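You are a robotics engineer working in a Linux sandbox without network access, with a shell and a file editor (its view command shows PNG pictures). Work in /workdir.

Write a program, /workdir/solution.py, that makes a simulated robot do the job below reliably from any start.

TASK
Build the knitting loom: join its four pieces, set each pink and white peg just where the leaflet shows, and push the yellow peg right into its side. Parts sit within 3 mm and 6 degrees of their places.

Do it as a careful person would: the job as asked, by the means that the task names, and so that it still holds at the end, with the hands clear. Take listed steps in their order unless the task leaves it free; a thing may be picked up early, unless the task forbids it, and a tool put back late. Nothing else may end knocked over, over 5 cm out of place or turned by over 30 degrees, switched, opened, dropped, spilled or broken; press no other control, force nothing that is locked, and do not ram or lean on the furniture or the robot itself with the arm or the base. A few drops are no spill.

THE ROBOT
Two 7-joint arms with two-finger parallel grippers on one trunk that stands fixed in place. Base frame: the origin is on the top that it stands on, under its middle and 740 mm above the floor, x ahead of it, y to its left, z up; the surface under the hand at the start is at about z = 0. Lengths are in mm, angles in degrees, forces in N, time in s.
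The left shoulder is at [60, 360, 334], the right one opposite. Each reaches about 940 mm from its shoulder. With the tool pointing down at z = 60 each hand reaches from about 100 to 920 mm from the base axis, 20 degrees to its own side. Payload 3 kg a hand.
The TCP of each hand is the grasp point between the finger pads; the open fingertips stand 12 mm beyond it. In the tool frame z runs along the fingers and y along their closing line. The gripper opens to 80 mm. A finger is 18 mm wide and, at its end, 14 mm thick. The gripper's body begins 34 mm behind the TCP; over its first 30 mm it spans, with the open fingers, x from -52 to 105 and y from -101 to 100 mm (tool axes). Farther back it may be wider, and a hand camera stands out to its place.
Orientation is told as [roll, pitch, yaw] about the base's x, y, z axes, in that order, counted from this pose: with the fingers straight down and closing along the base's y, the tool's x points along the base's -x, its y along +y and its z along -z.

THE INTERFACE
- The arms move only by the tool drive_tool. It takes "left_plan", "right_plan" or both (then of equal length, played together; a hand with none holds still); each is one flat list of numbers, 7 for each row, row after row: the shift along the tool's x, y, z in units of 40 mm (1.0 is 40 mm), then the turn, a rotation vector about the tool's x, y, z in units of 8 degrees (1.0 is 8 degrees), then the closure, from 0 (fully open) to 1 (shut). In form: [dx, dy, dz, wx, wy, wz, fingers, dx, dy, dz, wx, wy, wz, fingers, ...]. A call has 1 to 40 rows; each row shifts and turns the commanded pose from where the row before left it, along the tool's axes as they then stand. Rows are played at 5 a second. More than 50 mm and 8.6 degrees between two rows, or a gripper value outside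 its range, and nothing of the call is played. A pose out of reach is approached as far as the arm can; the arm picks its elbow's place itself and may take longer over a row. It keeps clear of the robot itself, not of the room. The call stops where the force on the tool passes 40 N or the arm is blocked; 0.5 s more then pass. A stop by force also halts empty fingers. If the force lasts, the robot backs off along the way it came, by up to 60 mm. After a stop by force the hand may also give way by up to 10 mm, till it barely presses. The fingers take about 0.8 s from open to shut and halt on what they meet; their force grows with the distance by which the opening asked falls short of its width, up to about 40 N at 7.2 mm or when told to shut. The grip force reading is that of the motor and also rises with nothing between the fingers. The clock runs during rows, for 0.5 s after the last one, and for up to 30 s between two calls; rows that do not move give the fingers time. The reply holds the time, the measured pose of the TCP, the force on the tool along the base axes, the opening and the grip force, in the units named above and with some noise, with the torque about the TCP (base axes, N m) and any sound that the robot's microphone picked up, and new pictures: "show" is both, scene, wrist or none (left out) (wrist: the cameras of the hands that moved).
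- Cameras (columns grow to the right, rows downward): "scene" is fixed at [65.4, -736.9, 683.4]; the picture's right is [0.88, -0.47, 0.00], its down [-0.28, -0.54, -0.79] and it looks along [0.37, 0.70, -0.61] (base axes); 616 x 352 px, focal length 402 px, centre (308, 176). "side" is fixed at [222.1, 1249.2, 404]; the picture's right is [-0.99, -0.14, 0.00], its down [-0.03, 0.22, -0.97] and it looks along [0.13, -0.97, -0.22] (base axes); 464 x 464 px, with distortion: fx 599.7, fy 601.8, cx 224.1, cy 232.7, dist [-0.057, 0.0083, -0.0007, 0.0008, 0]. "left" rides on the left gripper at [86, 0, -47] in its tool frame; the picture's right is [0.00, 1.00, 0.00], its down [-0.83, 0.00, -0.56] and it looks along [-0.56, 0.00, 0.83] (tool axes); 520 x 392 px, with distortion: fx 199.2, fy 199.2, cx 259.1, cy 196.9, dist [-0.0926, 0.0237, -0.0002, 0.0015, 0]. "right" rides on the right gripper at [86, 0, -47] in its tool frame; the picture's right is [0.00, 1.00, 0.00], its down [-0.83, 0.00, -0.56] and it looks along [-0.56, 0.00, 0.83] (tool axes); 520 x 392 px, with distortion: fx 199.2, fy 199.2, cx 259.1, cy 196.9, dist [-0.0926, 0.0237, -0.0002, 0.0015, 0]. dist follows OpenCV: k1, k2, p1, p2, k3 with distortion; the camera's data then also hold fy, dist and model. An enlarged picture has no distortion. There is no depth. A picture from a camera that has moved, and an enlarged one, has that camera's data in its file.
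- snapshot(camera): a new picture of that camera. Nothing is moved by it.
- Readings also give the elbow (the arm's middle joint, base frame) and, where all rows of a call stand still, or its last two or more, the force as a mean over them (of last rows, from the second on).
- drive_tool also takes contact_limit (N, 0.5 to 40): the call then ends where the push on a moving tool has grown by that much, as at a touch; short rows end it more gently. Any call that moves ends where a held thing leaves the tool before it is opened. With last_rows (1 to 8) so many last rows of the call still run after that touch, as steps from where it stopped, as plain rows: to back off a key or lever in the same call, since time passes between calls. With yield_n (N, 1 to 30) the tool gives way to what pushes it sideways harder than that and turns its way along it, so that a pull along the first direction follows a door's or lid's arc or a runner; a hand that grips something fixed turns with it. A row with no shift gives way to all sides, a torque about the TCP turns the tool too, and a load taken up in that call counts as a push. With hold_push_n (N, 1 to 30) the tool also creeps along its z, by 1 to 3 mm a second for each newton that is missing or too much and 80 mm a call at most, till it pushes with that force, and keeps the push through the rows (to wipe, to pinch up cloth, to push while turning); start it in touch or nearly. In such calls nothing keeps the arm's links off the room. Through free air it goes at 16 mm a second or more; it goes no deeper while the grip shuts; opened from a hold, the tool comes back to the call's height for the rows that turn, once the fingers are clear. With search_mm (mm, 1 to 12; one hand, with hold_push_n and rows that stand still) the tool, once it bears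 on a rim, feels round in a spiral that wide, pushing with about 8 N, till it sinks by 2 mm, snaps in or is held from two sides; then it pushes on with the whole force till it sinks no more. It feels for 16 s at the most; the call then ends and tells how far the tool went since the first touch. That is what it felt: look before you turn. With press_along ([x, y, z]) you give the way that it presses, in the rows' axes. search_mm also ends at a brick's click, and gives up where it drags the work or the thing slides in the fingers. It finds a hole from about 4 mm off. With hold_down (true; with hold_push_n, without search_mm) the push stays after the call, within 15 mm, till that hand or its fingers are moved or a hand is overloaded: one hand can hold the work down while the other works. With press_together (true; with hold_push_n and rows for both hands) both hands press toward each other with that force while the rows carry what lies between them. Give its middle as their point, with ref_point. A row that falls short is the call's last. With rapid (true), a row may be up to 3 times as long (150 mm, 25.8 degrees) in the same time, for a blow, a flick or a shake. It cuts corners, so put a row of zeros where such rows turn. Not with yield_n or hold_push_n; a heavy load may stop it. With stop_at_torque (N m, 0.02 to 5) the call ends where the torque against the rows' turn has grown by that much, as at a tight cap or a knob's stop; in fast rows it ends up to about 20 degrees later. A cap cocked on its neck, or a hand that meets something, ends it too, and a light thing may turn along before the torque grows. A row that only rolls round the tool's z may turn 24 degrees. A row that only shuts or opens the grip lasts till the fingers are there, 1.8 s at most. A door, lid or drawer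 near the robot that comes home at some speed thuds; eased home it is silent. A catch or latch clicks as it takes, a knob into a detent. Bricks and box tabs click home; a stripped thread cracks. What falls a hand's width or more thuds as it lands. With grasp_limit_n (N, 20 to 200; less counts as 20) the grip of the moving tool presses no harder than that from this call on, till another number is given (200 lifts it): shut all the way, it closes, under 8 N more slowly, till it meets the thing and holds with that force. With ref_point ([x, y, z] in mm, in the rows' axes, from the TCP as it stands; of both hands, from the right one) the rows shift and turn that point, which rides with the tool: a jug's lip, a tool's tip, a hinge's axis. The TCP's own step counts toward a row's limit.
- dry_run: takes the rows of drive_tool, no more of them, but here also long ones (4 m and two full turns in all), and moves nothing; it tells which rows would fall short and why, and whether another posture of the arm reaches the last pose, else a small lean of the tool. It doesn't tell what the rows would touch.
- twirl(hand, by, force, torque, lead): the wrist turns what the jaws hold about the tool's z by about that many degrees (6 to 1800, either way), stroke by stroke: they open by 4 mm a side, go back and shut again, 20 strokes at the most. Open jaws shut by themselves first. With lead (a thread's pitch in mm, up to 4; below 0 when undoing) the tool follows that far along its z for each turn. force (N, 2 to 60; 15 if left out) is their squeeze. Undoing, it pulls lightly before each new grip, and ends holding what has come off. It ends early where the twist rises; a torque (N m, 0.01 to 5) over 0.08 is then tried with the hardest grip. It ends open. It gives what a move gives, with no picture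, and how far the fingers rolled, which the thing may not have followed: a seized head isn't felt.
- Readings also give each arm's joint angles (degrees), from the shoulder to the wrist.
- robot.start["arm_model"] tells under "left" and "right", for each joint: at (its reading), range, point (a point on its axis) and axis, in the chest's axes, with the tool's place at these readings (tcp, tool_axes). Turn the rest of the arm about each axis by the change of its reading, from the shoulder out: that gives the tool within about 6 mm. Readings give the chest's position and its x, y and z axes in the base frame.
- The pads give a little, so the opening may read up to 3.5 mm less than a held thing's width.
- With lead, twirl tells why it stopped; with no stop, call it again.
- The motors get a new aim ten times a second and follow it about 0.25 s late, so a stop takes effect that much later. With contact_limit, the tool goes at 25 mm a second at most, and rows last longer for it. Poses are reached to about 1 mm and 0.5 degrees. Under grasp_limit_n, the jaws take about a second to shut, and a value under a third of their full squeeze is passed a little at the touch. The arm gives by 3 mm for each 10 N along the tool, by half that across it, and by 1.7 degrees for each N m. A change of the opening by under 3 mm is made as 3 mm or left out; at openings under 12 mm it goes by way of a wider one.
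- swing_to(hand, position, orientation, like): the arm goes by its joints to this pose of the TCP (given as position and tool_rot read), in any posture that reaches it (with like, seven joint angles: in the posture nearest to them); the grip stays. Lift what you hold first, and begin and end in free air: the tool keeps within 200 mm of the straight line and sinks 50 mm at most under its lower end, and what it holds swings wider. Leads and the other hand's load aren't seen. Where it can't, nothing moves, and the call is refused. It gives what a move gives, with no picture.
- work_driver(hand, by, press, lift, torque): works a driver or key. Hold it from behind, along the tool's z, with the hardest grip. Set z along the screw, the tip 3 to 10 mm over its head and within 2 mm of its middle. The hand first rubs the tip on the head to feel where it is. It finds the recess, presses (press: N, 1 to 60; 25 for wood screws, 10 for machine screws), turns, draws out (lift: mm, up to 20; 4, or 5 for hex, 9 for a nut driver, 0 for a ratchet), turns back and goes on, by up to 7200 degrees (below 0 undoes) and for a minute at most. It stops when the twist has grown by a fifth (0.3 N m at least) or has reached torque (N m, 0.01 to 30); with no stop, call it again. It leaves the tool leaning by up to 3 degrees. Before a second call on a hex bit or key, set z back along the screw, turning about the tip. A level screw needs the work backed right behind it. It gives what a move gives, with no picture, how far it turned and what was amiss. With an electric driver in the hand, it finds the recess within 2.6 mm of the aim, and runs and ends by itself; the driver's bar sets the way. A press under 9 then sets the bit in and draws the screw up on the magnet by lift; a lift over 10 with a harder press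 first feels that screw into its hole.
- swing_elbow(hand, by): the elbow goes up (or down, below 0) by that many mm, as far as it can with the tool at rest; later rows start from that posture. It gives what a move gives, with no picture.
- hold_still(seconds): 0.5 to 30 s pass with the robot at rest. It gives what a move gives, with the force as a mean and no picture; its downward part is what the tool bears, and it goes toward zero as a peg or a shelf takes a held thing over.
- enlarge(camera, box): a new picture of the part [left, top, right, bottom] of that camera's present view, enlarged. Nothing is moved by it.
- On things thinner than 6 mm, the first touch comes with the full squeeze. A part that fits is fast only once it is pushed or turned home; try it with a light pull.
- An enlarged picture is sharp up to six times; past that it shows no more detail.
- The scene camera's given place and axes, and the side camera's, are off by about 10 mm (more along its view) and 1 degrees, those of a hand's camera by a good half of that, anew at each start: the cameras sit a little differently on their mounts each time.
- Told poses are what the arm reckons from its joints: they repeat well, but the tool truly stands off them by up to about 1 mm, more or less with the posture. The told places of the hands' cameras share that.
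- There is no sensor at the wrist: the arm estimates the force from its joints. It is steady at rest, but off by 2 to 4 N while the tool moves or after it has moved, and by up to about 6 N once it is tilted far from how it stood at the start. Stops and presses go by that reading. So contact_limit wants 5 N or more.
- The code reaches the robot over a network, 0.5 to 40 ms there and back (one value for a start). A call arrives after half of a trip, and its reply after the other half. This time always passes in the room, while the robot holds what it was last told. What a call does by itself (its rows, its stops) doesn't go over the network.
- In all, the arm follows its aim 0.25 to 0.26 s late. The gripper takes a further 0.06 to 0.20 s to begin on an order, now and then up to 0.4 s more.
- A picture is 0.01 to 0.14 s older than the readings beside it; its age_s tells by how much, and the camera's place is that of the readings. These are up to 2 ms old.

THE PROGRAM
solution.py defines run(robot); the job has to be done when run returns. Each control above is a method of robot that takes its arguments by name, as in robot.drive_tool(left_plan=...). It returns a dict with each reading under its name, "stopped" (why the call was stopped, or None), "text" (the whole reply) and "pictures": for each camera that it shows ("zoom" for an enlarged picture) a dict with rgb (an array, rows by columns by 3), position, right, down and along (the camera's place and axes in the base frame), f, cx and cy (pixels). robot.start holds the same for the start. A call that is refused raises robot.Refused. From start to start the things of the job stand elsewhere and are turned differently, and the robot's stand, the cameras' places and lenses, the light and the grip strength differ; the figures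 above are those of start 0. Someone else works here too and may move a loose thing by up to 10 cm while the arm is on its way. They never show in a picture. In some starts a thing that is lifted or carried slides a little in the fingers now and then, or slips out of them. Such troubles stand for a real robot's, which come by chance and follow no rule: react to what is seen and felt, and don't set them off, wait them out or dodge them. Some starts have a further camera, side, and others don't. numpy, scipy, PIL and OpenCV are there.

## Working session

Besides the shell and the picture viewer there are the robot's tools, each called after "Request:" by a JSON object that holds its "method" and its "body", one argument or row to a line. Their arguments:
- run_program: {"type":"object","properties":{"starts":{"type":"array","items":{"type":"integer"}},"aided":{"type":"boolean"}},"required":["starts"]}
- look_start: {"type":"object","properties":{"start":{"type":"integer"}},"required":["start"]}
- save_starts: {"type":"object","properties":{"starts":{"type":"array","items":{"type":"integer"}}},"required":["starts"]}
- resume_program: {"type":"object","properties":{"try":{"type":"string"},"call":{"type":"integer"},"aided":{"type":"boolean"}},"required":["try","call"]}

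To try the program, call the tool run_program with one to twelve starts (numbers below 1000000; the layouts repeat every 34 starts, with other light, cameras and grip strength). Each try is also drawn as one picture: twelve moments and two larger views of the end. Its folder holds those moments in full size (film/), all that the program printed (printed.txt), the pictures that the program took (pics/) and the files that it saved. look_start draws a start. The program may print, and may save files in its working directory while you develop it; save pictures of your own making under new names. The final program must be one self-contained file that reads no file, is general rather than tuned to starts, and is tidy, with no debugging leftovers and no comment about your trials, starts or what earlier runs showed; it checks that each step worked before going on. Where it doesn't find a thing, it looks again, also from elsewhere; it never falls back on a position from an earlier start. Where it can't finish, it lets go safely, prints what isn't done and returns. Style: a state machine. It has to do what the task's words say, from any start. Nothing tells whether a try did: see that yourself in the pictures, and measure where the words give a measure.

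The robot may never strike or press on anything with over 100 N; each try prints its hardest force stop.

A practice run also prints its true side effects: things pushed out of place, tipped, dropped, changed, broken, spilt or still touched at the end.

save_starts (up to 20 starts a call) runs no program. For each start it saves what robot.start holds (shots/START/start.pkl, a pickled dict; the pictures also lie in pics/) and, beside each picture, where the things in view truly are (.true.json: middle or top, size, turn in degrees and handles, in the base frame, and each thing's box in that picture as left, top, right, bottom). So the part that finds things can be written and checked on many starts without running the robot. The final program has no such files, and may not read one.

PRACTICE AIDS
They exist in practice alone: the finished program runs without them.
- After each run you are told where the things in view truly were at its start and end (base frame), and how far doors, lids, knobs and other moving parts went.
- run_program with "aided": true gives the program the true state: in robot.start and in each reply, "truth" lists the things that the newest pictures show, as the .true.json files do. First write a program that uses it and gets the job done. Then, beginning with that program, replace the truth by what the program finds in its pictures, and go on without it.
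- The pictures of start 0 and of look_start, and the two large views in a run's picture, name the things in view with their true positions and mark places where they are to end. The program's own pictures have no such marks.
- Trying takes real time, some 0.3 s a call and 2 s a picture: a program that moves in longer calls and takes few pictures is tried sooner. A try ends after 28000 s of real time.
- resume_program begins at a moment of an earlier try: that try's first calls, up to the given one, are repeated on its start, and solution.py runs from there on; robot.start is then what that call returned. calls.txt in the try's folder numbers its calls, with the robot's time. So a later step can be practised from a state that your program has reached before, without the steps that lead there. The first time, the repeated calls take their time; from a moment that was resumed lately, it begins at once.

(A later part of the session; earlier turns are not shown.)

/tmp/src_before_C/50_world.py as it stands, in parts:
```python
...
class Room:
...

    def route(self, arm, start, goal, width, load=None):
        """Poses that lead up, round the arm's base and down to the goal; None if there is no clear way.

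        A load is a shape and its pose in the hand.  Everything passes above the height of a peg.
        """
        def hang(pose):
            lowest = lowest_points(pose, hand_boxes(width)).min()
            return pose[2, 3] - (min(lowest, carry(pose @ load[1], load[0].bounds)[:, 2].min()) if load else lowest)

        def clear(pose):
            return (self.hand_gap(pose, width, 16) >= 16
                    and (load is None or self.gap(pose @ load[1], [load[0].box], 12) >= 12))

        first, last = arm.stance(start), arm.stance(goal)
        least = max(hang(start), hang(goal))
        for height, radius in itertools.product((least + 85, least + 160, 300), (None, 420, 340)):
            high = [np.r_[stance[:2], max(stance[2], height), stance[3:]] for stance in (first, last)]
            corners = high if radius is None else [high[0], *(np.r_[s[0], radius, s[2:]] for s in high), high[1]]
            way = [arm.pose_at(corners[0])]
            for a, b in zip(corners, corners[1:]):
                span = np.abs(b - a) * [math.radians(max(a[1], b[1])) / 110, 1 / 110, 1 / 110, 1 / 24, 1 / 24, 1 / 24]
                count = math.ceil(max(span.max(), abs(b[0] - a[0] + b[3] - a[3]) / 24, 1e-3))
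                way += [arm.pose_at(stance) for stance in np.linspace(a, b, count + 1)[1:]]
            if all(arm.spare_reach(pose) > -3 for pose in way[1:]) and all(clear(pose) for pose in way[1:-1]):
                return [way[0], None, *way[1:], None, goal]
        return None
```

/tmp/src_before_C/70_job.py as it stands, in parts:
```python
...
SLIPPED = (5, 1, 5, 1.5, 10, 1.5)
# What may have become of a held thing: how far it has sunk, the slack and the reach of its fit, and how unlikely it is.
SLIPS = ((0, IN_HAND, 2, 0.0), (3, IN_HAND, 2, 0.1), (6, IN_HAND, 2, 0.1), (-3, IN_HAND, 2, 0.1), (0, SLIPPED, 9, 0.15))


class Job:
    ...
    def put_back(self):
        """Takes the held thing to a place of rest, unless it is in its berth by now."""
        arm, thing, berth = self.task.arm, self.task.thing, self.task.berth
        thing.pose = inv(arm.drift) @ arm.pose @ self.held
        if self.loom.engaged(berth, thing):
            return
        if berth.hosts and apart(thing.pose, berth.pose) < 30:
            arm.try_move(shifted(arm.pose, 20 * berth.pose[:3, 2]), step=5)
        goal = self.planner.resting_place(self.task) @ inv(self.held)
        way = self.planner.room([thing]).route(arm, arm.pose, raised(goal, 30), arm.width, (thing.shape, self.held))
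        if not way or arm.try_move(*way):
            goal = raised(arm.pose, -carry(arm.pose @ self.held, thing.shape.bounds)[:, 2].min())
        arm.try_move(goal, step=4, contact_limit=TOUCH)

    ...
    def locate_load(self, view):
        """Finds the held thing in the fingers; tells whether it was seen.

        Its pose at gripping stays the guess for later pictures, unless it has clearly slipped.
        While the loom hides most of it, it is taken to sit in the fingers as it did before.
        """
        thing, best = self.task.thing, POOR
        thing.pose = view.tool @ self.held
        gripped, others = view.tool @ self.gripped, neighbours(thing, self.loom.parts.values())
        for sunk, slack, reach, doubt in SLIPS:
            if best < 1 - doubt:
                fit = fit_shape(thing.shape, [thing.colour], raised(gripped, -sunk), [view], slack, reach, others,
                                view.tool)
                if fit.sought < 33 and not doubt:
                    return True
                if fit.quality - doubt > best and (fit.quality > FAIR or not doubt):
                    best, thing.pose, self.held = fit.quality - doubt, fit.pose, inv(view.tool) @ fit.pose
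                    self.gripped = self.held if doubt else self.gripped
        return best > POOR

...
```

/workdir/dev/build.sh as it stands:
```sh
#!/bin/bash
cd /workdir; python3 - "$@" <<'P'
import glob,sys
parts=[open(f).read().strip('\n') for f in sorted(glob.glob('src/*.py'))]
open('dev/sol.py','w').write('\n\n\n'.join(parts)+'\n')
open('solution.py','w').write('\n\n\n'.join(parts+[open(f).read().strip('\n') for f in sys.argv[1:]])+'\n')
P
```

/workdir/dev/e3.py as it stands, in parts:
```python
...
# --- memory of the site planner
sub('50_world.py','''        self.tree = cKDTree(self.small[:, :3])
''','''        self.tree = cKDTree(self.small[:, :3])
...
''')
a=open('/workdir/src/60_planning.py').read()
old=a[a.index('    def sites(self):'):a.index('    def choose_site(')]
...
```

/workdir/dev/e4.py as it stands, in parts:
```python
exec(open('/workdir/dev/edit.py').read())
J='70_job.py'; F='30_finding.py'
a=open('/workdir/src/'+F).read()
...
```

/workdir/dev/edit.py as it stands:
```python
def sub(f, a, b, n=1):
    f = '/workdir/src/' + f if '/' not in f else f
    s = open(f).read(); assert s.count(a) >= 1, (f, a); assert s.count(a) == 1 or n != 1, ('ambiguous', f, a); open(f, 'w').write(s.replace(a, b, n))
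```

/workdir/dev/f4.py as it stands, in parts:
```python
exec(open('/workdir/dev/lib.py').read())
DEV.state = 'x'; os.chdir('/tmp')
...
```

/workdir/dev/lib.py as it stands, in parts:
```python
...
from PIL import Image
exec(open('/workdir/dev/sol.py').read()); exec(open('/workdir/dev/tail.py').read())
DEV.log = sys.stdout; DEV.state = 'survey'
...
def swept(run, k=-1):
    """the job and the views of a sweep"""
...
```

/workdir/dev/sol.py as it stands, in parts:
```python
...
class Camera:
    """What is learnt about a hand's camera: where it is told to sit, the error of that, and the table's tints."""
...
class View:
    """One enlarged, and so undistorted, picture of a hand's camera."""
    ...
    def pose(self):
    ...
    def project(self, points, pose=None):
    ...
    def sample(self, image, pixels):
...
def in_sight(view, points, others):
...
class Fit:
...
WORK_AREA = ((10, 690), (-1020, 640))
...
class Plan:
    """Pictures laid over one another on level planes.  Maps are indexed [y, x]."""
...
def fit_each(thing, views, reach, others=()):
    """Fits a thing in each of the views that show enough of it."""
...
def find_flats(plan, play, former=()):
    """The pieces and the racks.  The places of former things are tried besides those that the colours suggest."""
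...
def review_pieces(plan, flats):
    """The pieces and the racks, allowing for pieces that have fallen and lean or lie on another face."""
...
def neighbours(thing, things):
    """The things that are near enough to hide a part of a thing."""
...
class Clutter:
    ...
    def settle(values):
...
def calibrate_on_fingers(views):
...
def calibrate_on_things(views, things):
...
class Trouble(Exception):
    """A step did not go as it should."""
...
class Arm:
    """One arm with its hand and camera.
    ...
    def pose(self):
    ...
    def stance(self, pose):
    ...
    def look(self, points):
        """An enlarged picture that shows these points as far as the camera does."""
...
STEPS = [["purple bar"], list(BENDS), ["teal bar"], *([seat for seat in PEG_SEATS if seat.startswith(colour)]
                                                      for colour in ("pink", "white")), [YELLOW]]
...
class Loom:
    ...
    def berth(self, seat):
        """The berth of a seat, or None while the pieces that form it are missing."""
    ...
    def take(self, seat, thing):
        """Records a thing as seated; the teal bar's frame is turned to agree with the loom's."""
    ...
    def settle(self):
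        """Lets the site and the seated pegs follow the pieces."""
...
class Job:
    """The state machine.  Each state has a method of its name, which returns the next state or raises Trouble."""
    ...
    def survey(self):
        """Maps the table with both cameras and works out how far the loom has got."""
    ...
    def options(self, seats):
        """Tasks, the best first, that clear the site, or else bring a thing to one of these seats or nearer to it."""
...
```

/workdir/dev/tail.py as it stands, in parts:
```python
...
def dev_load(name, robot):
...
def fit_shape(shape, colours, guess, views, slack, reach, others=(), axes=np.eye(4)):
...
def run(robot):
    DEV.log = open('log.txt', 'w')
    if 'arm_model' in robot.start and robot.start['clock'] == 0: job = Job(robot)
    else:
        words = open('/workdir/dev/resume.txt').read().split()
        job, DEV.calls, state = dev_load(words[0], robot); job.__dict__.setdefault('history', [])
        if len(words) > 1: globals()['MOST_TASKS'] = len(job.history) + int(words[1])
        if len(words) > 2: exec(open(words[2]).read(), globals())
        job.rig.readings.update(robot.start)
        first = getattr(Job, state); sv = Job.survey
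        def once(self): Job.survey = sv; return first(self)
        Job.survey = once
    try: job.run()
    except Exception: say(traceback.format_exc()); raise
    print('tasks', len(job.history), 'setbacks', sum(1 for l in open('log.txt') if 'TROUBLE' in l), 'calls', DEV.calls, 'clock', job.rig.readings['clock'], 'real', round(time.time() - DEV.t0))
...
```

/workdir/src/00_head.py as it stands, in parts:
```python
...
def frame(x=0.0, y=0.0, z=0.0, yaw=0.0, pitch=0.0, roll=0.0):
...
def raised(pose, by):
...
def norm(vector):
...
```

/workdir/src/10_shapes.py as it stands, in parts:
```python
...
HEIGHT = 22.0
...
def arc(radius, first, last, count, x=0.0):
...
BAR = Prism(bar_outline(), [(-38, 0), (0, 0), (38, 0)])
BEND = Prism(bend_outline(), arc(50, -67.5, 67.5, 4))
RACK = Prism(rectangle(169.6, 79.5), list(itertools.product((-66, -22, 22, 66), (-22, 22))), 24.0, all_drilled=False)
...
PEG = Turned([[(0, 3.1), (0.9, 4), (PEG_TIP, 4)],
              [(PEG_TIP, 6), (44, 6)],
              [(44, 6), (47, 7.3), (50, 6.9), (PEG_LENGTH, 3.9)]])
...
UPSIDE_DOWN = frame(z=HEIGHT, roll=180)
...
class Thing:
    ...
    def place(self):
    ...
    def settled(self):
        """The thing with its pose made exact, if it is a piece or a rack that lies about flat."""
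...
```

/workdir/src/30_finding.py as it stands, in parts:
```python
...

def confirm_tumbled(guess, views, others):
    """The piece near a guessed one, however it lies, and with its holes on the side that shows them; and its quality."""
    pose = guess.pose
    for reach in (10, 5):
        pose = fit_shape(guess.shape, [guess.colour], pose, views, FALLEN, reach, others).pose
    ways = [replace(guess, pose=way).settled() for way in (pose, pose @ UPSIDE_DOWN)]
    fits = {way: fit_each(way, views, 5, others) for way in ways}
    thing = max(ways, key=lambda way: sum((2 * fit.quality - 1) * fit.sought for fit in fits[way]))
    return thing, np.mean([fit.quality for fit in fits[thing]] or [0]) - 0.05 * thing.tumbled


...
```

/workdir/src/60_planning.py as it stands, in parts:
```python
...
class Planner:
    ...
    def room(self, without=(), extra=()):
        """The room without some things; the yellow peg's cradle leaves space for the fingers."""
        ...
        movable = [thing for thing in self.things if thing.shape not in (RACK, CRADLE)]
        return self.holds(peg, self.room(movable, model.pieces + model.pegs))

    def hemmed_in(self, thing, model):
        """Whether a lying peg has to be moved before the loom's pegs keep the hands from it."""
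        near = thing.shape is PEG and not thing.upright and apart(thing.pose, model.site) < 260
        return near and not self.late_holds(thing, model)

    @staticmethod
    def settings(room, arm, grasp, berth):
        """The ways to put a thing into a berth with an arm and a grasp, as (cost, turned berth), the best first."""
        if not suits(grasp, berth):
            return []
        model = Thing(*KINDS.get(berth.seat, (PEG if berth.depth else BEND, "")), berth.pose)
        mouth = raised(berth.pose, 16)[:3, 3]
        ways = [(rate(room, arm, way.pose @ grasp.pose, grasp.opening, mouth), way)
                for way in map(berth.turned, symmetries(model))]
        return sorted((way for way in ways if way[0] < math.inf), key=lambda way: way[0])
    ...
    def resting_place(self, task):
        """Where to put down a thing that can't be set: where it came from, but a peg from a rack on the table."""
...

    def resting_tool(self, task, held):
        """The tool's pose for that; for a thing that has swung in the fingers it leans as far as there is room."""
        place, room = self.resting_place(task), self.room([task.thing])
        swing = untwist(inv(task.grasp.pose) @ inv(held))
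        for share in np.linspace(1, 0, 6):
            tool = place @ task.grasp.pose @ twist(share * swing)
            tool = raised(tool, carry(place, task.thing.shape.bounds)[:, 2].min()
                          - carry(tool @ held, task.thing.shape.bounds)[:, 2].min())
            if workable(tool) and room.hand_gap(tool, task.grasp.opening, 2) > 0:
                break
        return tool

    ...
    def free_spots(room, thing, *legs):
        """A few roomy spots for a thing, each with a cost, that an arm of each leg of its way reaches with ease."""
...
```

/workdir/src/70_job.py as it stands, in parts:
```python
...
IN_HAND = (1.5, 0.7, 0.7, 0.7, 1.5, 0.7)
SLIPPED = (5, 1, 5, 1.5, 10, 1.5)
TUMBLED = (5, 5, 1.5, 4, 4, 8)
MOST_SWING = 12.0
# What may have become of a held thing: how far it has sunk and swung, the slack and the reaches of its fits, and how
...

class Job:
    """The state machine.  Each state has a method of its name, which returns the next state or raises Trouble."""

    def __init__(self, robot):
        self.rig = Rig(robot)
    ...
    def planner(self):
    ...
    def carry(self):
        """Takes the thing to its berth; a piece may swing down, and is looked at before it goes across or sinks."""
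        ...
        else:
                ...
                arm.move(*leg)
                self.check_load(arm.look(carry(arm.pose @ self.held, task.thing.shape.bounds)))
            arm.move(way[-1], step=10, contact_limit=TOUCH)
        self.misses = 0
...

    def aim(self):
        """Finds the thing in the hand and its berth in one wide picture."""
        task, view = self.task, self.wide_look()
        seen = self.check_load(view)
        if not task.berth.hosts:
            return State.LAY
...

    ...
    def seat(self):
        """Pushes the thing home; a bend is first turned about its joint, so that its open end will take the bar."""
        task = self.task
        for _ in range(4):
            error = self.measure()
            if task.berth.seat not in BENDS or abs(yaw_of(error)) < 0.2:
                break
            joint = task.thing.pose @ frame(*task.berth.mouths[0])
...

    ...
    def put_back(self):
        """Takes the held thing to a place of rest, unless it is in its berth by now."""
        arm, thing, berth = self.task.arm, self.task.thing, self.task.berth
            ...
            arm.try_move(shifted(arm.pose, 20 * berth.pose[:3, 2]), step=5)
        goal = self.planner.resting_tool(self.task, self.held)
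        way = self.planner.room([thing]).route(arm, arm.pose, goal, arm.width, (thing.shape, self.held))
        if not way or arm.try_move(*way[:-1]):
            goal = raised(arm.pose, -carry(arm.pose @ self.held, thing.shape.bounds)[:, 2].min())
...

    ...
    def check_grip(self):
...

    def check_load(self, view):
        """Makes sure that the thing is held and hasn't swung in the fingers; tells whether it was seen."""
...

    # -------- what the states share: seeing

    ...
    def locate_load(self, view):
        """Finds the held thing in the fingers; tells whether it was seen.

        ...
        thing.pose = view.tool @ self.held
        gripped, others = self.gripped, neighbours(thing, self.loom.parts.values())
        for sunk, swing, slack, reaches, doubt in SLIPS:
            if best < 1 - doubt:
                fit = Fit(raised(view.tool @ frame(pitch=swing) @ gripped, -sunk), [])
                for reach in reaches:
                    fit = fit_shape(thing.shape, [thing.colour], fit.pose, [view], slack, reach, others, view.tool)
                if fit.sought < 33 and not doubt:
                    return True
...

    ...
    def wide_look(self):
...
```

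```bash
cd /workdir && python - <<'EOF'
exec(open('dev/edit.py').read())
s = open('src/60_planning.py').read()
a, b = s.index('    def resting_tool('), s.index('    @staticmethod\n    def free_spots(')
open('src/60_planning.py', 'w').write(s[:a] + s[b:])
s = open('src/70_job.py').read()
a, b = s.index('MOST_SWING = 12.0'), s.index('\n\nclass Job:')
s = s[:a] + '''# What may have become of a held thing: how far it has sunk, the slack and the reach of its fit, and how unlikely it is.
SLIPS = ((0, IN_HAND, 2, 0.0), (3, IN_HAND, 2, 0.1), (6, IN_HAND, 2, 0.1), (-3, IN_HAND, 2, 0.1),
         (0, SLIPPED, 9, 0.15), (8, SLIPPED, 12, 0.25))
''' + s[b:]
a, b = s.index('    def check_load('), s.index('    # -------- what the states share: seeing')
s = s[:a] + s[b:]
open('src/70_job.py', 'w').write(s)
sub('70_job.py', '''        gripped, others = self.gripped, neighbours(thing, self.loom.parts.values())
        for sunk, swing, slack, reaches, doubt in SLIPS:
            if best < 1 - doubt:
                fit = Fit(raised(view.tool @ frame(pitch=swing) @ gripped, -sunk), [])
                for reach in reaches:
                    fit = fit_shape(thing.shape, [thing.colour], fit.pose, [view], slack, reach, others, view.tool)
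''', '''        gripped, others = view.tool @ self.gripped, neighbours(thing, self.loom.parts.values())
        for sunk, slack, reach, doubt in SLIPS:
            if best < 1 - doubt:
                fit = fit_shape(thing.shape, [thing.colour], raised(gripped, -sunk), [view], slack, reach, others,
                                view.tool)
''')
sub('70_job.py', '''        task, view = self.task, self.wide_look()
        seen = self.check_load(view)
''', '''        task = self.task
        self.check_grip()
        view = self.wide_look()
        seen = self.locate_load(view)
''')
sub('70_job.py', '''                self.check_load(arm.look(carry(arm.pose @ self.held, task.thing.shape.bounds)))
''', '''                view = arm.look(carry(arm.pose @ self.held, task.thing.shape.bounds))
                if not self.locate_load(view) and not task.grasp.skew:
                    raise Trouble(f"the {task.thing.name} is not seen in the hand")
''')
sub('70_job.py', '''        goal = self.planner.resting_tool(self.task, self.held)
        way = self.planner.room([thing]).route(arm, arm.pose, goal, arm.width, (thing.shape, self.held))
''', '''        goal = self.planner.resting_place(self.task) @ inv(self.held)
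        way = self.planner.room([thing]).route(arm, arm.pose, goal, arm.width, (thing.shape, self.held),
                                               high=thing.shape is not PEG)
''')
sub('70_job.py', '''        """Takes the held thing to a place of rest, unless it is in its berth by now."""''',
'''        """Takes the held thing to a place of rest, unless it is in its berth by now; a piece may be hanging down."""''')
sub('50_world.py', 'width, load=None):', 'width, load=None, high=False):')
sub('50_world.py', 'itertools.product((least + 85, least + 160, 300), (None, 420, 340)):\n            high = [', 'itertools.product((least + 85, least + 160, 300)[high:], (None, 420, 340)):\n            ends = [')
sub('50_world.py', '''high if radius is None else [high[0], *(np.r_[s[0], radius, s[2:]] for s in high), high[1]]''', '''ends if radius is None else [ends[0], *(np.r_[s[0], radius, s[2:]] for s in ends), ends[1]]''')
EOF
bash dev/build.sh dev/tail.py; cat dev/ksim.py; ls runs/010_start0/*.pkl cal*.pkl dev/*.pkl 2>/dev/null | head; cat dev/data.py | head -40; cat dev/r_find.sh
```

```text
"""kinematic job simulator: ksim.py first last [shuffle]  (seed 0 = layouts as they are)"""
exec(open('/workdir/dev/c2.py').read().split("if __name__")[0])
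import copy
def can_do(self, task):
    arm, held = task.arm, inv(task.grasp.pose)
    there = self.planner.room().route(arm, arm.pose, task.over_pick, task.grasp.opening)
    return bool(there and self.planner.room([task.thing]).route(arm, task.pick, task.over_berth(held), task.grasp.opening, (task.thing.shape, held)))
Job.can_do = can_do
def wild(job, rng):
    T = job.things; racks = of_kind(T, RACK, 'wood'); cr = of_kind(T, CRADLE, 'wood')[0]
    groups = [[r] + [p for p in T if racked(p) and r.shape.covers(carry(inv(r.pose), p.place[None]))[0]] for r in racks]
    groups += [[t] for t in T if t.shape in (BAR, BEND)] + [[cr] + of_kind(T, PEG, 'yellow')]
    groups += [[t] for t in sorted(T, key=lambda t: not t.upright) if t.shape is PEG and t.colour != 'yellow' and not racked(t)]
    P = np.array([t.place[:2] for t in T]); lo, hi = P.min(0), P.max(0)
    fixed = np.vstack([job.clutter.balls[:, :2], [[0, 0], [40, 0]]]); tree = cKDTree(fixed); placed = []
    for g in groups:
        lying = g[0].shape is PEG and not g[0].upright
        for k in range(3000):
            m = frame(*rng.uniform(lo, hi), 0, rng.uniform(0, 360)) @ frame(*-g[0].place[:2])
            pts = carry(m, g[0].balls()[:, :3])[:, :2]
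            d = cKDTree(np.vstack(placed)).query(pts)[0].min() if placed else 999
            if (d > (10 if lying else 36) and (not lying or d < 16 or k % 30 == 0) and tree.query(pts)[0].min() > 36 and pts[:, 0].min() > 45
                and min(np.linalg.norm(pts - a.base[:2], axis=1).min() for a in job.rig.arms) > 115 and np.linalg.norm(pts, axis=1).min() > 90): break
        else: return False
        for t in g: t.pose = m @ t.pose
        placed.append(pts)
    return True
def leaflet(job):
    b=job.clutter.balls; y0=np.mean([r.place[1] for r in of_kind(job.things,RACK,'wood')])
    lf=b[(np.abs(b[:,1]-y0)<260)&(b[:,0]>400)]; return np.array([lf[:,0].min(),(lf[:,1].min()+lf[:,1].max())/2])
_POOL = {}
def kind(t, job):
    if t.shape is RACK: return 'rack', t.place[1] > leaflet(job)[1]
    return {BAR: 'bar', BEND: 'bend', CRADLE: 'cradle', PEG: 'peg'}[t.shape], t.colour
def shuffle(job, rng):
    if not _POOL:
        for f in firsts().values():
            j = load(f); o = leaflet(j)
            for t in j.things:
                if not racked(t): _POOL.setdefault(kind(t, j), []).append((*(t.place[:2] - o), yaw_of(t.pose)))
    T = job.things; racks = of_kind(T, RACK, 'wood'); cr = of_kind(T, CRADLE, 'wood')[0]; o = leaflet(job)
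    groups = [[r] + [p for p in T if racked(p) and r.shape.covers(carry(inv(r.pose), p.place[None]))[0]] for r in racks]
    groups += [[cr] + of_kind(T, PEG, 'yellow')] + [[t] for t in T if t.shape in (BAR, BEND)]
    groups += [[t] for t in sorted(T, key=lambda t: not t.upright) if t.shape is PEG and t.colour != 'yellow' and not racked(t)]
    fixed = np.vstack([job.clutter.balls[:, :2], [[0, 0], [40, 0]]]); tree = cKDTree(fixed); placed = []
    for g in groups:
        lying = g[0].shape is PEG and not g[0].upright; pool = _POOL[kind(g[0], job)]
        for k in range(3000):
            x, y, yaw = pool[rng.integers(len(pool))] + rng.normal(0, [25, 25, 8])
            turn = yaw - yaw_of(g[0].pose) if g[0].shape in (RACK, CRADLE) else rng.uniform(0, 360)
            m = frame(x + o[0], y + o[1], 0, turn) @ frame(*-g[0].place[:2])
            if lying:
                rack = max(racks, key=lambda r: r.place[1] * (1 if g[0].colour == 'pink' else -1)); i = rng.integers(len(RACK.rim))
                tip = rack.pose @ frame(*RACK.rim[i], 0, heading(RACK.along[i]) - 90) @ frame(rng.uniform(2, 7), 0, 0, rng.normal(0, 22))
                m = lying_pose(tip @ frame(PEG_LENGTH / 2)) @ inv(g[0].pose)
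            pts = carry(m, g[0].balls()[:, :3])[:, :2]
            d = cKDTree(np.vstack(placed)).query(pts)[0].min() if placed else 999
            if (d > (5 if lying else 33) and tree.query(pts)[0].min() > 33 and pts[:, 0].min() > 45
                and min(np.linalg.norm(pts - a.base[:2], axis=1).min() for a in job.rig.arms) > 115 and np.linalg.norm(pts, axis=1).min() > 90): break
        else: return False
        for t in g: t.pose = m @ t.pose
        placed.append(pts)
    return True
def simulate(job, verbose=False):
    DEV.log = open(os.devnull, 'w'); job.side_hole_sought = True; job.history = []; job.loom = Loom(); worst = (0, ''); n = 0; notes = []
    t0 = time.time(); job.loom.site = job.planner.choose_site(); ts = time.time() - t0
    if job.loom.site is None: return 'NO SITE'
    while n < 40:
        seats = next((s for s in ([s for s in step if s not in job.loom.parts] for step in STEPS) if s), None)
        if seats is None: return f'ok tasks {n} worst {worst[0]:.1f} {worst[1]} site {ts:.0f}s all {time.time() - t0:.0f}s ' + ' '.join(notes)
        task = next(filter(job.can_do, job.options(seats)), None)
        if task is None: return f'DEAD END at {seats[0]} after {n} ' + ' '.join(notes)
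        job.history.append(task); n += 1; worst = max(worst, (task.cost, task.thing.name + ('' if task.berth.seat else '>spot')))
        if verbose: print('  ', task.thing.name, task.thing.place.round(), task.berth.seat or 'spot', task.berth.pose[:2, 3].round(), task.arm.name, round(task.cost, 1), task.arm.stance(task.pick).round(), task.grasp.skew)
        if not task.berth.seat: notes.append(task.thing.colour[0] + {PEG: 'p', BAR: 'B', BEND: 'C'}[task.thing.shape])
        task.thing.pose = task.berth.pose.copy()
        if not task.grasp.opening: notes.append('SHOVE'); task.thing.pose[:3, 3] -= 10 * (task.berth.pose - task.origin)[:3, 3] / apart(task.berth.pose, task.origin)
        if task.grasp in ENDWAYS_GRASPS: notes.append('END')
        if task.berth.seat: job.loom.take(task.berth.seat, task.thing); job.loom.settle()
    return 'TOO MANY ' + ' '.join(notes)
def make(L, seed):
    job = load(firsts()[L])
    return job if not seed or shuffle(job, np.random.default_rng(seed * 100 + L)) else None
def draw(job, name='/tmp/a.png'):
    im = np.full((700, 1300, 3), 255, np.uint8); y0 = np.mean([t.place[1] for t in job.things])
    px = lambda p: (int(650 - (p[1] - y0) * 1.1), int(690 - p[0] * 1.1))
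    b = job.clutter.balls
    for q in b[np.argsort(b[:, 2])]: cv2.circle(im, px(q), 3, (int(255 - min(255, q[2])), 200, int(min(255, q[2]))), -1)
    C = dict(purple=(160, 0, 120), teal=(150, 150, 0), wood=(60, 120, 170), pink=(160, 80, 255), white=(90, 90, 90), yellow=(0, 200, 230))
    for t in sorted(job.things, key=lambda t: t.shape is PEG):
        for q in t.balls(): cv2.circle(im, px(q), max(1, int(q[3] * 1.1)), C[t.colour], -1)
    if job.loom.site is not None:
        for t in Loom.finished(job.loom.site).pieces: cv2.polylines(im, [np.int32([px(p) for p in t.bounds[:len(t.bounds) // 2]])], True, (0, 0, 255), 1)
    for a in job.rig.arms: cv2.circle(im, px(a.base), 108, (0, 0, 0), 1)
    cv2.circle(im, px([0, 0]), 55, (0, 0, 0), 1); cv2.imwrite(name, im)
if __name__ == '__main__':
    if sys.argv[1] == 'one':
        job = make(int(sys.argv[2]), int(sys.argv[3])); print(simulate(job, True)); draw(job)
    else:
        part, parts = map(int, sys.argv[3:5])
        for seed in range(int(sys.argv[1]), int(sys.argv[2]) + 1):
            for L in sorted(firsts())[part::parts]:
                job = make(L, seed)
                if job: print(L, seed, simulate(job), flush=True)
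dev/b3_0.pkl
dev/b3_1.pkl
dev/bench.pkl
dev/cal0.pkl
dev/cal1.pkl
dev/cal10.pkl
dev/cal12.pkl
dev/cal14.pkl
dev/cal17.pkl
dev/cal2.pkl
import pickle,glob,cv2,numpy as np,json,os
ST=[('right',a) for a in(-80,-45,-10,25,60)]+[('left',a) for a in(-45,-10,25,60)]
def pic(f):
    j=json.load(open(f[:-3]+'json')); j={k:(np.array(v) if isinstance(v,list) else v) for k,v in j.items()}
    j['rgb']=cv2.imread(f)[...,::-1].copy(); return j
def survey(s):
    d=f'/workdir/runs/010_start{s}'; fs=sorted(f for f in glob.glob(d+'/pics/*.png') if not os.path.basename(f).startswith('000'))
    return [(h,[pic(f) for f in fs[5*k:5*k+5]],pickle.load(open(f'{d}/sv_{h}{a}.pkl','rb'))[1]) for k,(h,a) in enumerate(ST)]
STARTS=[0,1,2,4,8,10,12,14,17,22,23,25]
(OMP_NUM_THREADS=1 python3 t_find.py 0 0 1 2 4 8 10 > o1.txt 2>&1 &  OMP_NUM_THREADS=1 python3 t_find.py 1 12 14 17 22 23 25 > o2.txt 2>&1; wait); cat o1.txt o2.txt
```

```bash
cd /workdir && head -30 dev/t_find.py; cat > dev/f5.py <<'EOF'
exec(open('/workdir/dev/ksim.py').read().split("if __name__ == '__main__':\n    if sys.argv[1] == 'one'")[0])
def go(job, n=6):
    for _ in range(n):
        seats = next(s for s in ([s for s in step if s not in job.loom.parts] for step in STEPS) if s)
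        t0 = time.time(); task = next(filter(job.can_do, job.options(seats)), None)
        if task is None: return print('DEAD END', seats[0])
        job.history.append(task)
        print('  ', task.thing.name, task.thing.place.round(), task.berth.seat or 'spot', task.berth.pose[:3, 3].round(), task.berth.pose[2, :3].round(1), task.arm.name, round(task.cost, 1), task.arm.stance(task.pick).round(), task.arm.stance(task.berth.pose @ task.grasp.pose).round(), round(time.time() - t0, 1))
        task.thing.pose = task.berth.pose.copy()
        if task.berth.seat: job.loom.take(task.berth.seat, task.thing); job.loom.settle()
        if len(job.loom.pieces) == 4: return
if __name__ == '__main__':
  for run in sys.argv[1:]:
    j, views = swept(run)
    Job.sweep = lambda self, shift: views
    t0 = time.time(); j.survey(); print('survey', time.time() - t0)
    for t in j.things:
        if t.shape in (BAR, BEND): print(t.name, t.place, t.pose[2, :3], t.tumbled)
    go(j)
EOF
python dev/f5.py 053_start129 054_start122 2>&1 | grep -v "  fit "
```

```text
from dbg import *
import time
sys.path.insert(0,'..'); from tr import truth
for s in map(int,sys.argv[2:]):
    V,C=survey_views(s); t=time.time(); cams=list(C.values())
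    calibrate_on_fingers(V)
    P=Plan(V,WORK_AREA)
    things=find_flats(P); n0=len(things); calibrate_on_things(V,things); things=find_flats(P); T=truth(s)
    err=lambda p:min(norm(np.array(t['centre'])-p.place) for t in T)
    print(s,n0,' '.join(f"{err(th):.1f}" for th in things if th.shape is not RACK), end=' | ')
    for c in('pink','white','yellow'):
        pg=find_pegs(P,c,things); things+=pg
        print(c,''.join('L' if not p.upright else 'R' if p.pose[2,3]>5 else 'S' for p in pg),end=' ')
    print('missed',[t['centre'] for t in T if min(norm(np.array(t['centre'])-p.place) for p in things)>3],round(time.time()-t,1), flush=True)
    pickle.dump(([c.error for c in cams],[(th.colour,[BAR,BEND,RACK,PEG].index(th.shape),th.pose) for th in things]),open(f'cal{s}.pkl','wb'))
SURVEY call 0 clock 352.0 real 0
  found {'wood_f': 3, 'teal_f': 3, 'purple_f': 1, 'pink': 7, 'white': 7, 'yellow': 1} lying 0 seated 3 MB 416
survey 29.986677169799805
teal bend [466.89 117.82  11.  ] [-0.  0.  1.] False
teal bend [375.48 273.45  11.  ] [-0.  0.  1.] False
teal bar [ 416.28 -254.65   15.73] [ 0.    1.   -0.01] True
purple bar [377.59 170.77  11.  ] [-0.  0.  1.] False
   teal bar [ 416. -255.   16.] spot [ 354. -190.   67.] [-1.  0.  0.] left 14.1 [ -61.  701.   24. -119.   40.   -1.] [-61. 611.  86.  31. -50.   0.] 0.8
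   teal bar [ 360. -180.   67.] spot [ 360. -180.    0.] [0. 0. 1.] left 5.5 [-60. 615.  86. -60. -50.   0.] [-62. 628.  17. -58.  40.   0.] 1.2
   teal bar [ 360. -180.   11.] teal bar [465. 221.   0.] [0. 0. 1.] left 0.1 [-61. 618.  14. -59.  -0.   0.] [-19. 428.  14. -41.  -0.   0.] 0.1
SURVEY call 0 clock 283.4 real 33
  found {'wood_f': 3, 'teal_f': 3, 'purple_f': 1, 'pink': 7, 'white': 7, 'yellow': 1} lying 1 seated 2 MB 437
survey 27.00292944908142
teal bend [466.31 116.04  11.  ] [-0.  0.  1.] False
teal bar [ 248.46 -454.31   11.  ] [-0.  0.  1.] False
purple bar [375.79 166.53  11.  ] [-0.  0.  1.] False
teal bend [ 367.17 -450.82   32.45] [-1.   -0.05 -0.  ] True
   teal bend [ 367. -451.   32.] spot [ 419. -808.    0.] [0. 0. 1.] right 12.6 [-24. 301.  55. 163. -42. -16.] [-49. 615.  17. -56.  47.   0.] 0.7
   teal bend [ 435. -780.   11.] left bend [387. 242.   0.] [0. 0. 1.] right 0.7 [-48. 536.  14.  48.  -0.   0.] [ 66. 686.  14.  -3.  -0.   0.] 0.1
   teal bar [ 248. -454.   11.] spot [ 255. -795.    0.] [0. 0. 1.] right 5.0 [-19. 243.  17.  40.  30.   0.] [-63. 514.  17.  33.  30.   0.] 0.2
   teal bar [ 255. -795.   11.] teal bar [461. 219.   0.] [0. 0. 1.] right 0.1 [-66. 477.  14.  36.  -0.   0.] [ 55. 704.  14.  67.  -0.   0.] 0.1
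```

```bash
cd /workdir && cat dev/dbg.py | head -30; cat > dev/f6.py <<'EOF'
exec(open('/workdir/dev/lib.py').read())
sys.path.insert(0, '/workdir/dev'); import data
for s in map(int, sys.argv[1:]):
    cams = {'right': Camera(), 'left': Camera()}; V = []
    bases = {'right': np.array([60, -360, 0.]), 'left': np.array([60, 360, 0.])}
    for h, pics, r in data.survey(s):
        def balls(n, hand):
            a = Arm.__new__(Arm); a.name = n; a.base = bases[n]; a.rig = type('R', (), dict(readings=r))(); return a, a.balls(hand)
        a, b = balls(h, False); o = balls('left' if h == 'right' else 'right', True)[1]
        V += [View(p, cams[h], a.pose, a.width, np.vstack([b, o])) for p in pics[1:]]
    calibrate_on_fingers(V); P = Plan(V, WORK_AREA); calibrate_on_things(V, find_flats(P, 14))
    flats = find_flats(P, 5); t0 = time.time()
    new = review_pieces(P, flats)
    out = []
    for f in flats:
        if f.shape is RACK: continue
        n = min(new, key=lambda t: norm(t.place - f.place))
        sc = [sum((2 * x.quality - 1) * x.sought for x in fit_each(replace(n, pose=p), V, 5)) for p in (n.pose, n.pose @ UPSIDE_DOWN)]
        out.append(f'{np.abs(n.bounds - f.bounds).max():.1f}{"T" * int(n.tumbled)} ({sc[0]:.0f}/{sc[1]:.0f})')
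    print(s, len(flats), len(new), *out, round(time.time() - t0, 1), flush=True)
EOF
(OMP_NUM_THREADS=1 python dev/f6.py 0 1 2 4 8 10 > /tmp/o1.txt 2>&1 & OMP_NUM_THREADS=1 python dev/f6.py 12 14 17 22 23 25 > /tmp/o2.txt 2>&1; wait); cat /tmp/o1.txt /tmp/o2.txt | tail -20
```

```text
import sys; sys.path.insert(0,'/workdir/dev')
from sol import *
import pickle,glob
np.set_printoptions(precision=2,suppress=True,linewidth=200)
def draw(view,fits,sc=1.5):
    im=cv2.resize(view.rgb[...,::-1],None,fx=sc,fy=sc,interpolation=cv2.INTER_CUBIC)
    for shape,f in fits:
        c=shape.contour(carry(inv(f.pose),view.eye))
        for u in view.project(carry(f.pose,c.points)): cv2.circle(im,tuple(int(x) for x in np.clip(((u+.5)*sc-.5)*16,-1e6,1e6)),8,(0,0,255),-1,cv2.LINE_AA,4)
        for m in f.matches:
            if m.view is view:
                for u,e in zip(m.pixels,m.misses(f.pose)):
                    if abs(e)<.9: cv2.circle(im,tuple(int(x) for x in ((u+.5)*sc-.5)*16),10,(0,255,0),-1,cv2.LINE_AA,4)
    return im
def sheet(ims,nc,path='/workdir/pics/m.png'):
    H=max(i.shape[0] for i in ims);W=max(i.shape[1] for i in ims)
    M=np.zeros((H*((len(ims)+nc-1)//nc),W*nc,3),np.uint8)
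    for k,i in enumerate(ims): M[k//nc*H:k//nc*H+i.shape[0],k%nc*W:k%nc*W+i.shape[1]]=i if i.ndim==3 else i[...,None]
    cv2.imwrite(path,M)
def arm_balls(rd,own):
    out=[]
    for h in('left','right'):
        y=360 if h=='left' else -360
        pts=[[60,y,0],[60,y,334],rd[h+'_elbow']]
        if h!=own:
            R=frame(0,0,0,*rd[h+'_tool_rot'][::-1])@FINGERS_DOWN; p=np.array(rd[h+'_position'])
            pts+=[p-260*R[:3,2],p-60*R[:3,2]]
        out.append([-25,y,0,108])
        pts=np.array(pts,float)
        for a,b in zip(pts,pts[1:]): out+=[[*q,85] for q in np.linspace(a,b,7)]
0 6 6 0.0 (1882/1600) 0.1 (2080/1799) 0.1 (1503/1164) 0.0 (1730/1305) 3.4
1 6 6 0.0 (1732/1375) 0.0 (1781/1530) 0.1 (2027/1763) 0.1 (1397/1230) 2.7
2 6 6 0.1 (914/708) 0.0 (1386/1184) 0.0 (1424/1125) 0.0 (1862/1615) 2.5
4 6 6 0.1 (1392/1111) 0.0 (1676/1350) 0.1 (1442/1249) 0.1 (891/757) 2.3
8 6 6 0.0 (1634/1372) 0.0 (1545/1373) 0.1 (1378/1305) 0.0 (910/714) 2.5
10 6 6 0.1 (1160/967) 0.0 (861/736) 0.0 (982/817) 0.2 (1470/1308) 2.5
12 6 6 0.1 (991/949) 0.0 (1779/1282) 0.0 (1733/1531) 0.1 (884/761) 2.6
14 6 6 0.0 (1811/1615) 0.0 (1712/1346) 0.0 (1044/966) 0.1 (1120/981) 2.7
17 6 6 0.1 (1338/1233) 0.0 (1843/1397) 0.0 (1556/1156) 0.1 (1561/1292) 3.0
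22 6 6 0.0 (1764/1530) 0.0 (1173/975) 0.0 (1813/1569) 0.1 (1549/1310) 2.9
23 6 6 0.5 (757/552) 0.0 (1777/1425) 0.1 (856/706) 0.0 (1247/1100) 2.3
25 6 6 0.0 (1154/996) 0.1 (1623/1410) 0.0 (1867/1418) 0.2 (1662/1417) 2.6
```

```bash
cd /workdir && python - <<'EOF'
exec(open('dev/edit.py').read())
sub('30_finding.py', '''    ways = [replace(guess, pose=way).settled() for way in (pose, pose @ UPSIDE_DOWN)]
    fits = {way: fit_each(way, views, 5, others) for way in ways}
    thing = max(ways, key=lambda way: sum((2 * fit.quality - 1) * fit.sought for fit in fits[way]))
    return thing, np.mean([fit.quality for fit in fits[thing]] or [0]) - 0.05 * thing.tumbled
''', '''    thing = max((replace(guess, pose=way).settled() for way in (pose, pose @ UPSIDE_DOWN)),
                key=lambda way: sum(darkness - 0.2 for view in views for darkness in hole_darkness(view, way, others)))
    return thing, np.mean([fit.quality for fit in fit_each(thing, views, 5, others)] or [0]) - 0.05 * thing.tumbled
''')
sub('30_finding.py', '''def confirm_tumbled(''', '''def hole_darkness(view, piece, others):
    """For each hole of a piece that should be in sight, by what share it is darker than the face round it."""
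    mouths = carry(piece.pose, np.insert(piece.shape.holes, 2, HEIGHT, axis=1))
    sight = view.eye - mouths
    mouths = mouths[(sight @ piece.pose[:3, 2] > 0.4 * np.linalg.norm(sight, axis=1)) & in_sight(view, mouths, others)]
    spots = np.insert(arc(1.5, 0, 300, 6) + arc(8, 0, 300, 6), 2, 0, axis=1) @ piece.pose[:3, :3].T
    light = view.sample(view.smooth, view.project(mouths[:, None] + spots)).sum(2)
    return 1 - light[:, :6].min(1) / (np.median(light[:, 6:], axis=1) + 1)


def confirm_tumbled(''')
EOF
bash dev/build.sh dev/tail.py; python - <<'EOF'
s = open('/workdir/dev/f6.py').read()
a, b = s.index('        sc = ['), s.index('    print(s, len')
s = s[:a] + '''        d = np.concatenate([hole_darkness(v, n, []) for v in V]); e = np.concatenate([hole_darkness(v, replace(n, pose=n.pose @ frame(yaw=11) if n.shape is BEND else n.pose @ frame(19)), []) for v in V])
        out.append(f'{"T" * int(n.tumbled)}({d.mean():.2f} {d.min():.2f} n{len(d)}/{np.median(e):.2f})')
''' + s[b:]
open('/workdir/dev/f6.py', 'w').write(s.replace('frame(yaw=11)', 'frame(yaw=22)'))
EOF
(OMP_NUM_THREADS=1 python dev/f6.py 0 1 2 4 8 10 > /tmp/o1.txt 2>&1 & OMP_NUM_THREADS=1 python dev/f6.py 12 14 17 22 23 25 > /tmp/o2.txt 2>&1; wait); cat /tmp/o1.txt /tmp/o2.txt | tail -20; python dev/f5.py 053_start129 054_start122 2>&1 | grep -E "True|False"
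```

```text
0 6 6 (0.78 0.72 n29/0.01) (0.76 0.57 n25/0.01) (0.78 0.66 n22/0.00) (0.78 0.63 n29/0.01) 1.9
1 6 6 (0.82 0.69 n27/0.01) (0.82 0.67 n29/0.02) (0.79 0.62 n23/0.01) (0.85 0.74 n17/0.01) 1.7
2 6 6 (0.87 0.79 n14/0.01) (0.77 0.57 n19/0.01) (0.81 0.67 n24/0.01) (0.81 0.72 n23/0.00) 1.5
4 6 6 (0.77 0.73 n24/0.01) (0.77 0.59 n29/0.01) (0.75 0.68 n18/0.01) (0.80 0.73 n12/0.01) 1.5
8 6 6 (0.77 0.64 n20/0.00) (0.78 0.72 n24/0.01) (0.83 0.77 n19/0.01) (0.87 0.82 n15/0.01) 1.4
10 6 6 (0.80 0.74 n20/0.01) (0.88 0.83 n14/0.01) (0.85 0.76 n12/0.00) (0.82 0.75 n20/0.01) 1.5
12 6 6 (0.80 0.77 n14/0.01) (0.74 0.53 n29/0.02) (0.77 0.65 n21/0.01) (0.86 0.83 n15/0.01) 1.6
14 6 6 (0.77 0.70 n28/0.01) (0.76 0.56 n29/0.01) (0.82 0.74 n17/0.01) (0.81 0.69 n15/0.00) 1.5
17 6 6 (0.78 0.69 n14/0.01) (0.83 0.77 n30/0.01) (0.80 0.67 n26/0.01) (0.84 0.76 n20/0.01) 1.7
22 6 6 (0.83 0.72 n22/0.01) (0.87 0.84 n18/0.01) (0.81 0.72 n30/0.01) (0.84 0.76 n22/0.01) 1.7
23 6 6 (0.86 0.80 n10/0.01) (0.82 0.73 n28/0.01) (0.87 0.82 n13/0.01) (0.81 0.75 n16/0.01) 1.3
25 6 6 (0.80 0.74 n17/0.01) (0.81 0.72 n22/0.01) (0.82 0.72 n31/0.01) (0.78 0.71 n26/0.01) 1.6
teal bend [466.89 117.82  11.  ] [-0.  0.  1.] False
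teal bend [375.48 273.45  11.  ] [-0.  0.  1.] False
teal bar [ 416.28 -254.65   15.73] [ 0.    1.   -0.01] True
purple bar [377.59 170.77  11.  ] [-0.  0.  1.] False
teal bend [466.31 116.04  11.  ] [-0.  0.  1.] False
teal bar [ 248.46 -454.31   11.  ] [-0.  0.  1.] False
purple bar [375.79 166.53  11.  ] [-0.  0.  1.] False
teal bend [ 367.17 -450.82   32.45] [-1.   -0.05 -0.  ] True
```

```bash
cd /workdir && sed -i 's/sum(darkness - 0.2 for/sum(darkness - 0.35 for/' src/30_finding.py && python - <<'EOF'
exec(open('dev/edit.py').read())
sub('/workdir/dev/tail.py', '''        words = open('/workdir/dev/resume.txt').read().split()
''', '''        words = min((l.split() for l in open('/workdir/dev/resume.txt') if l.strip()), key=lambda w: abs(dev_load(w[0], robot)[0].rig.readings['clock'] - robot.start['clock']))
''')
EOF
cat > dev/resume.txt <<'EOF'
/workdir/runs/051_start129/st0228_recover.pkl 4
/workdir/runs/054_start122/st0222_choose.pkl
EOF
cat > dev/p_survey.py <<'EOF'
state = 'survey'
EOF
sed -i 's#st0222_choose.pkl#st0222_choose.pkl 4 /workdir/dev/p_survey.py#' dev/resume.txt
sed -i "s/if len(words) > 2: exec(open(words\[2\]).read(), globals())/if len(words) > 2: exec(open(words[2]).read(), globals()); state = globals().get('state', state)/" dev/tail.py
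bash dev/build.sh dev/tail.py; tail -12 solution.py; tail -2 runs/054_start122/calls.txt | cut -c1-100
```

```text
        words = min((l.split() for l in open('/workdir/dev/resume.txt') if l.strip()), key=lambda w: abs(dev_load(w[0], robot)[0].rig.readings['clock'] - robot.start['clock']))
        job, DEV.calls, state = dev_load(words[0], robot); job.__dict__.setdefault('history', [])
        if len(words) > 1: globals()['MOST_TASKS'] = len(job.history) + int(words[1])
        if len(words) > 2: exec(open(words[2]).read(), globals()); state = globals().get('state', state)
        job.rig.readings.update(robot.start)
        first = getattr(Job, state); sv = Job.survey
        def once(self): Job.survey = sv; return first(self)
        Job.survey = once
    try: job.run()
    except Exception: say(traceback.format_exc()); raise
    print('tasks', len(job.history), 'setbacks', sum(1 for l in open('log.txt') if 'TROUBLE' in l), 'calls', DEV.calls, 'clock', job.rig.readings['clock'], 'real', round(time.time() - DEV.t0))
Camera.mount = MOUNT
221 280.1 s enlarge
222 283.4 s swing_to
```

Request:
{"method": "resume_program", "body": {
  "try": "051_start129",
  "call": 228
}}

```text
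start 129: the program ran to its end; ended at 559 s after 187 calls; force stops 0; side effects: none; picture: runs/055_start129/film.png
truly, at the start (base frame, mm): knitting loom bar middle [267.0, -272.0, 11.0], turned 149.0 degrees; knitting loom bar middle [421.0, -222.0, 11.0], turned -2.0 degrees; knitting loom bend middle [208.0, -164.0, 11.0], turned 95.0 degrees; knitting loom bend middle [315.0, -430.0, 11.0], turned 103.0 degrees; loom peg middle [209.0, 124.0, 26.0], turned 174.0 degrees; loom peg middle [211.0, -38.0, 36.0], turned -89.0 degrees; loom peg middle [254.0, 7.0, 36.0], turned -89.0 degrees; loom peg middle [255.0, -37.0, 36.0], turned -89.0 degrees; loom peg middle [298.0, 8.0, 36.0], turned -89.0 degrees; loom peg middle [299.0, -36.0, 36.0], turned -89.0 degrees; loom peg middle [342.0, 9.0, 36.0], turned -89.0 degrees; loom peg middle [269.0, -588.0, 26.0], turned -155.0 degrees; loom peg middle [153.0, -633.0, 26.0], turned -112.0 degrees; loom peg middle [420.0, -567.0, 36.0], turned -101.0 degrees; loom peg middle [412.0, -610.0, 36.0], turned -101.0 degrees; loom peg middle [463.0, -575.0, 36.0], turned -101.0 degrees
truly, at the end (base frame, mm): knitting loom bar middle [378.0, 170.0, 11.0], turned -59.0 degrees; knitting loom bar middle [464.0, 221.0, 11.0], turned 121.0 degrees; knitting loom bend middle [466.0, 118.0, 11.0], turned -60.0 degrees; knitting loom bend middle [375.0, 273.0, 11.0], turned 121.0 degrees; loom peg middle [209.0, 124.0, 26.0], turned 174.0 degrees; loom peg middle [211.0, -38.0, 36.0], turned -89.0 degrees; loom peg middle [254.0, 7.0, 36.0], turned -89.0 degrees; loom peg middle [255.0, -37.0, 36.0], turned -89.0 degrees; loom peg middle [298.0, 8.0, 36.0], turned -89.0 degrees; loom peg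 middle [299.0, -36.0, 36.0], turned -89.0 degrees; loom peg middle [342.0, 9.0, 36.0], turned -89.0 degrees; loom peg middle [269.0, -588.0, 26.0], turned -155.0 degrees; loom peg middle [153.0, -633.0, 26.0], turned -112.0 degrees; loom peg middle [420.0, -567.0, 36.0], turned -101.0 degrees; loom peg middle [412.0, -610.0, 36.0], turned -101.0 degrees; loom peg middle [463.0, -575.0, 36.0], turned -101.0 degrees
call 287 FETCH: the teal bar is not where it was
Not done: pink peg 1, white peg 1, pink peg 2, white peg 2, pink peg 3, white peg 3, pink peg 4, white peg 4, pink peg 5, white peg 5, pink peg 6, white peg 6, pink peg 7, white peg 7, yellow peg
tasks 10 setbacks 1 calls 415 clock 559.2 real 254
```

Request:
{"method": "resume_program", "body": {
  "try": "054_start122",
  "call": 222
}}

```text
start 122: the program ran to its end; ended at 529 s after 204 calls; force stops 1, the hardest at 47 N; side effects: none; picture: runs/056_start122/film.png
truly, at the start (base frame, mm): knitting loom bar middle [386.0, -310.0, 11.0], turned -61.0 degrees; knitting loom bar middle [249.0, -455.0, 11.0], turned 22.0 degrees; knitting loom bend middle [177.0, -169.0, 11.0], turned 91.0 degrees; knitting loom bend middle [380.0, -483.0, 11.0], turned -6.0 degrees; loom peg middle [180.0, 12.0, 26.0], turned -85.0 degrees; loom peg middle [222.0, -57.0, 26.0], turned 24.0 degrees; loom peg middle [192.0, 64.0, 26.0], turned 115.0 degrees; loom peg middle [373.0, -161.0, 26.0], turned -105.0 degrees; loom peg middle [369.0, 7.0, 36.0], turned -92.0 degrees; loom peg middle [426.0, -148.0, 26.0], turned -88.0 degrees; loom peg middle [552.0, -70.0, 26.0], turned -51.0 degrees; loom peg middle [121.0, -601.0, 26.0], turned -108.0 degrees; loom peg middle [176.0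, -659.0, 26.0], turned -127.0 degrees; loom peg middle [313.0, -608.0, 36.0], turned -90.0 degrees; loom peg middle [313.0, -652.0, 36.0], turned -90.0 degrees; loom peg middle [357.0, -608.0, 36.0], turned -90.0 degrees
truly, at the end (base frame, mm): knitting loom bar middle [377.0, 167.0, 11.0], turned -58.0 degrees; knitting loom bar middle [462.0, 219.0, 11.0], turned 122.0 degrees; knitting loom bend middle [467.0, 117.0, 11.0], turned -58.0 degrees; knitting loom bend middle [372.0, 269.0, 11.0], turned 122.0 degrees; loom peg middle [180.0, 12.0, 26.0], turned -85.0 degrees; loom peg middle [205.0, -44.0, 7.0], turned 52.0 degrees; loom peg middle [192.0, 64.0, 26.0], turned 115.0 degrees; loom peg middle [373.0, -161.0, 26.0], turned -105.0 degrees; loom peg middle [369.0, 7.0, 36.0], turned -92.0 degrees; loom peg middle [426.0, -148.0, 26.0], turned -88.0 degrees; loom peg middle [552.0, -70.0, 26.0], turned -51.0 degrees; loom peg middle [121.0, -601.0, 26.0], turned -108.0 degrees; loom peg middle [176.0, -659.0, 26.0], turned -127.0 degrees; loom peg middle [313.0, -608.0, 36.0], turned -90.0 degrees; loom peg middle [313.0, -652.0, 36.0], turned -90.0 degrees; loom peg middle [357.0, -608.0, 36.0], turned -90.0 degrees
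call 329 CARRY: the right hand did not arrive: stopped in row 13 (right hand): the held thing left the tool; the commanded pose is now the measured one
Not done: pink peg 1, white peg 1, pink peg 2, white peg 2, pink peg 3, white peg 3, pink peg 4, white peg 4, pink peg 5, white peg 5, pink peg 6, white peg 6, pink peg 7, white peg 7, yellow peg
tasks 7 setbacks 1 calls 426 clock 529.1 real 292
```

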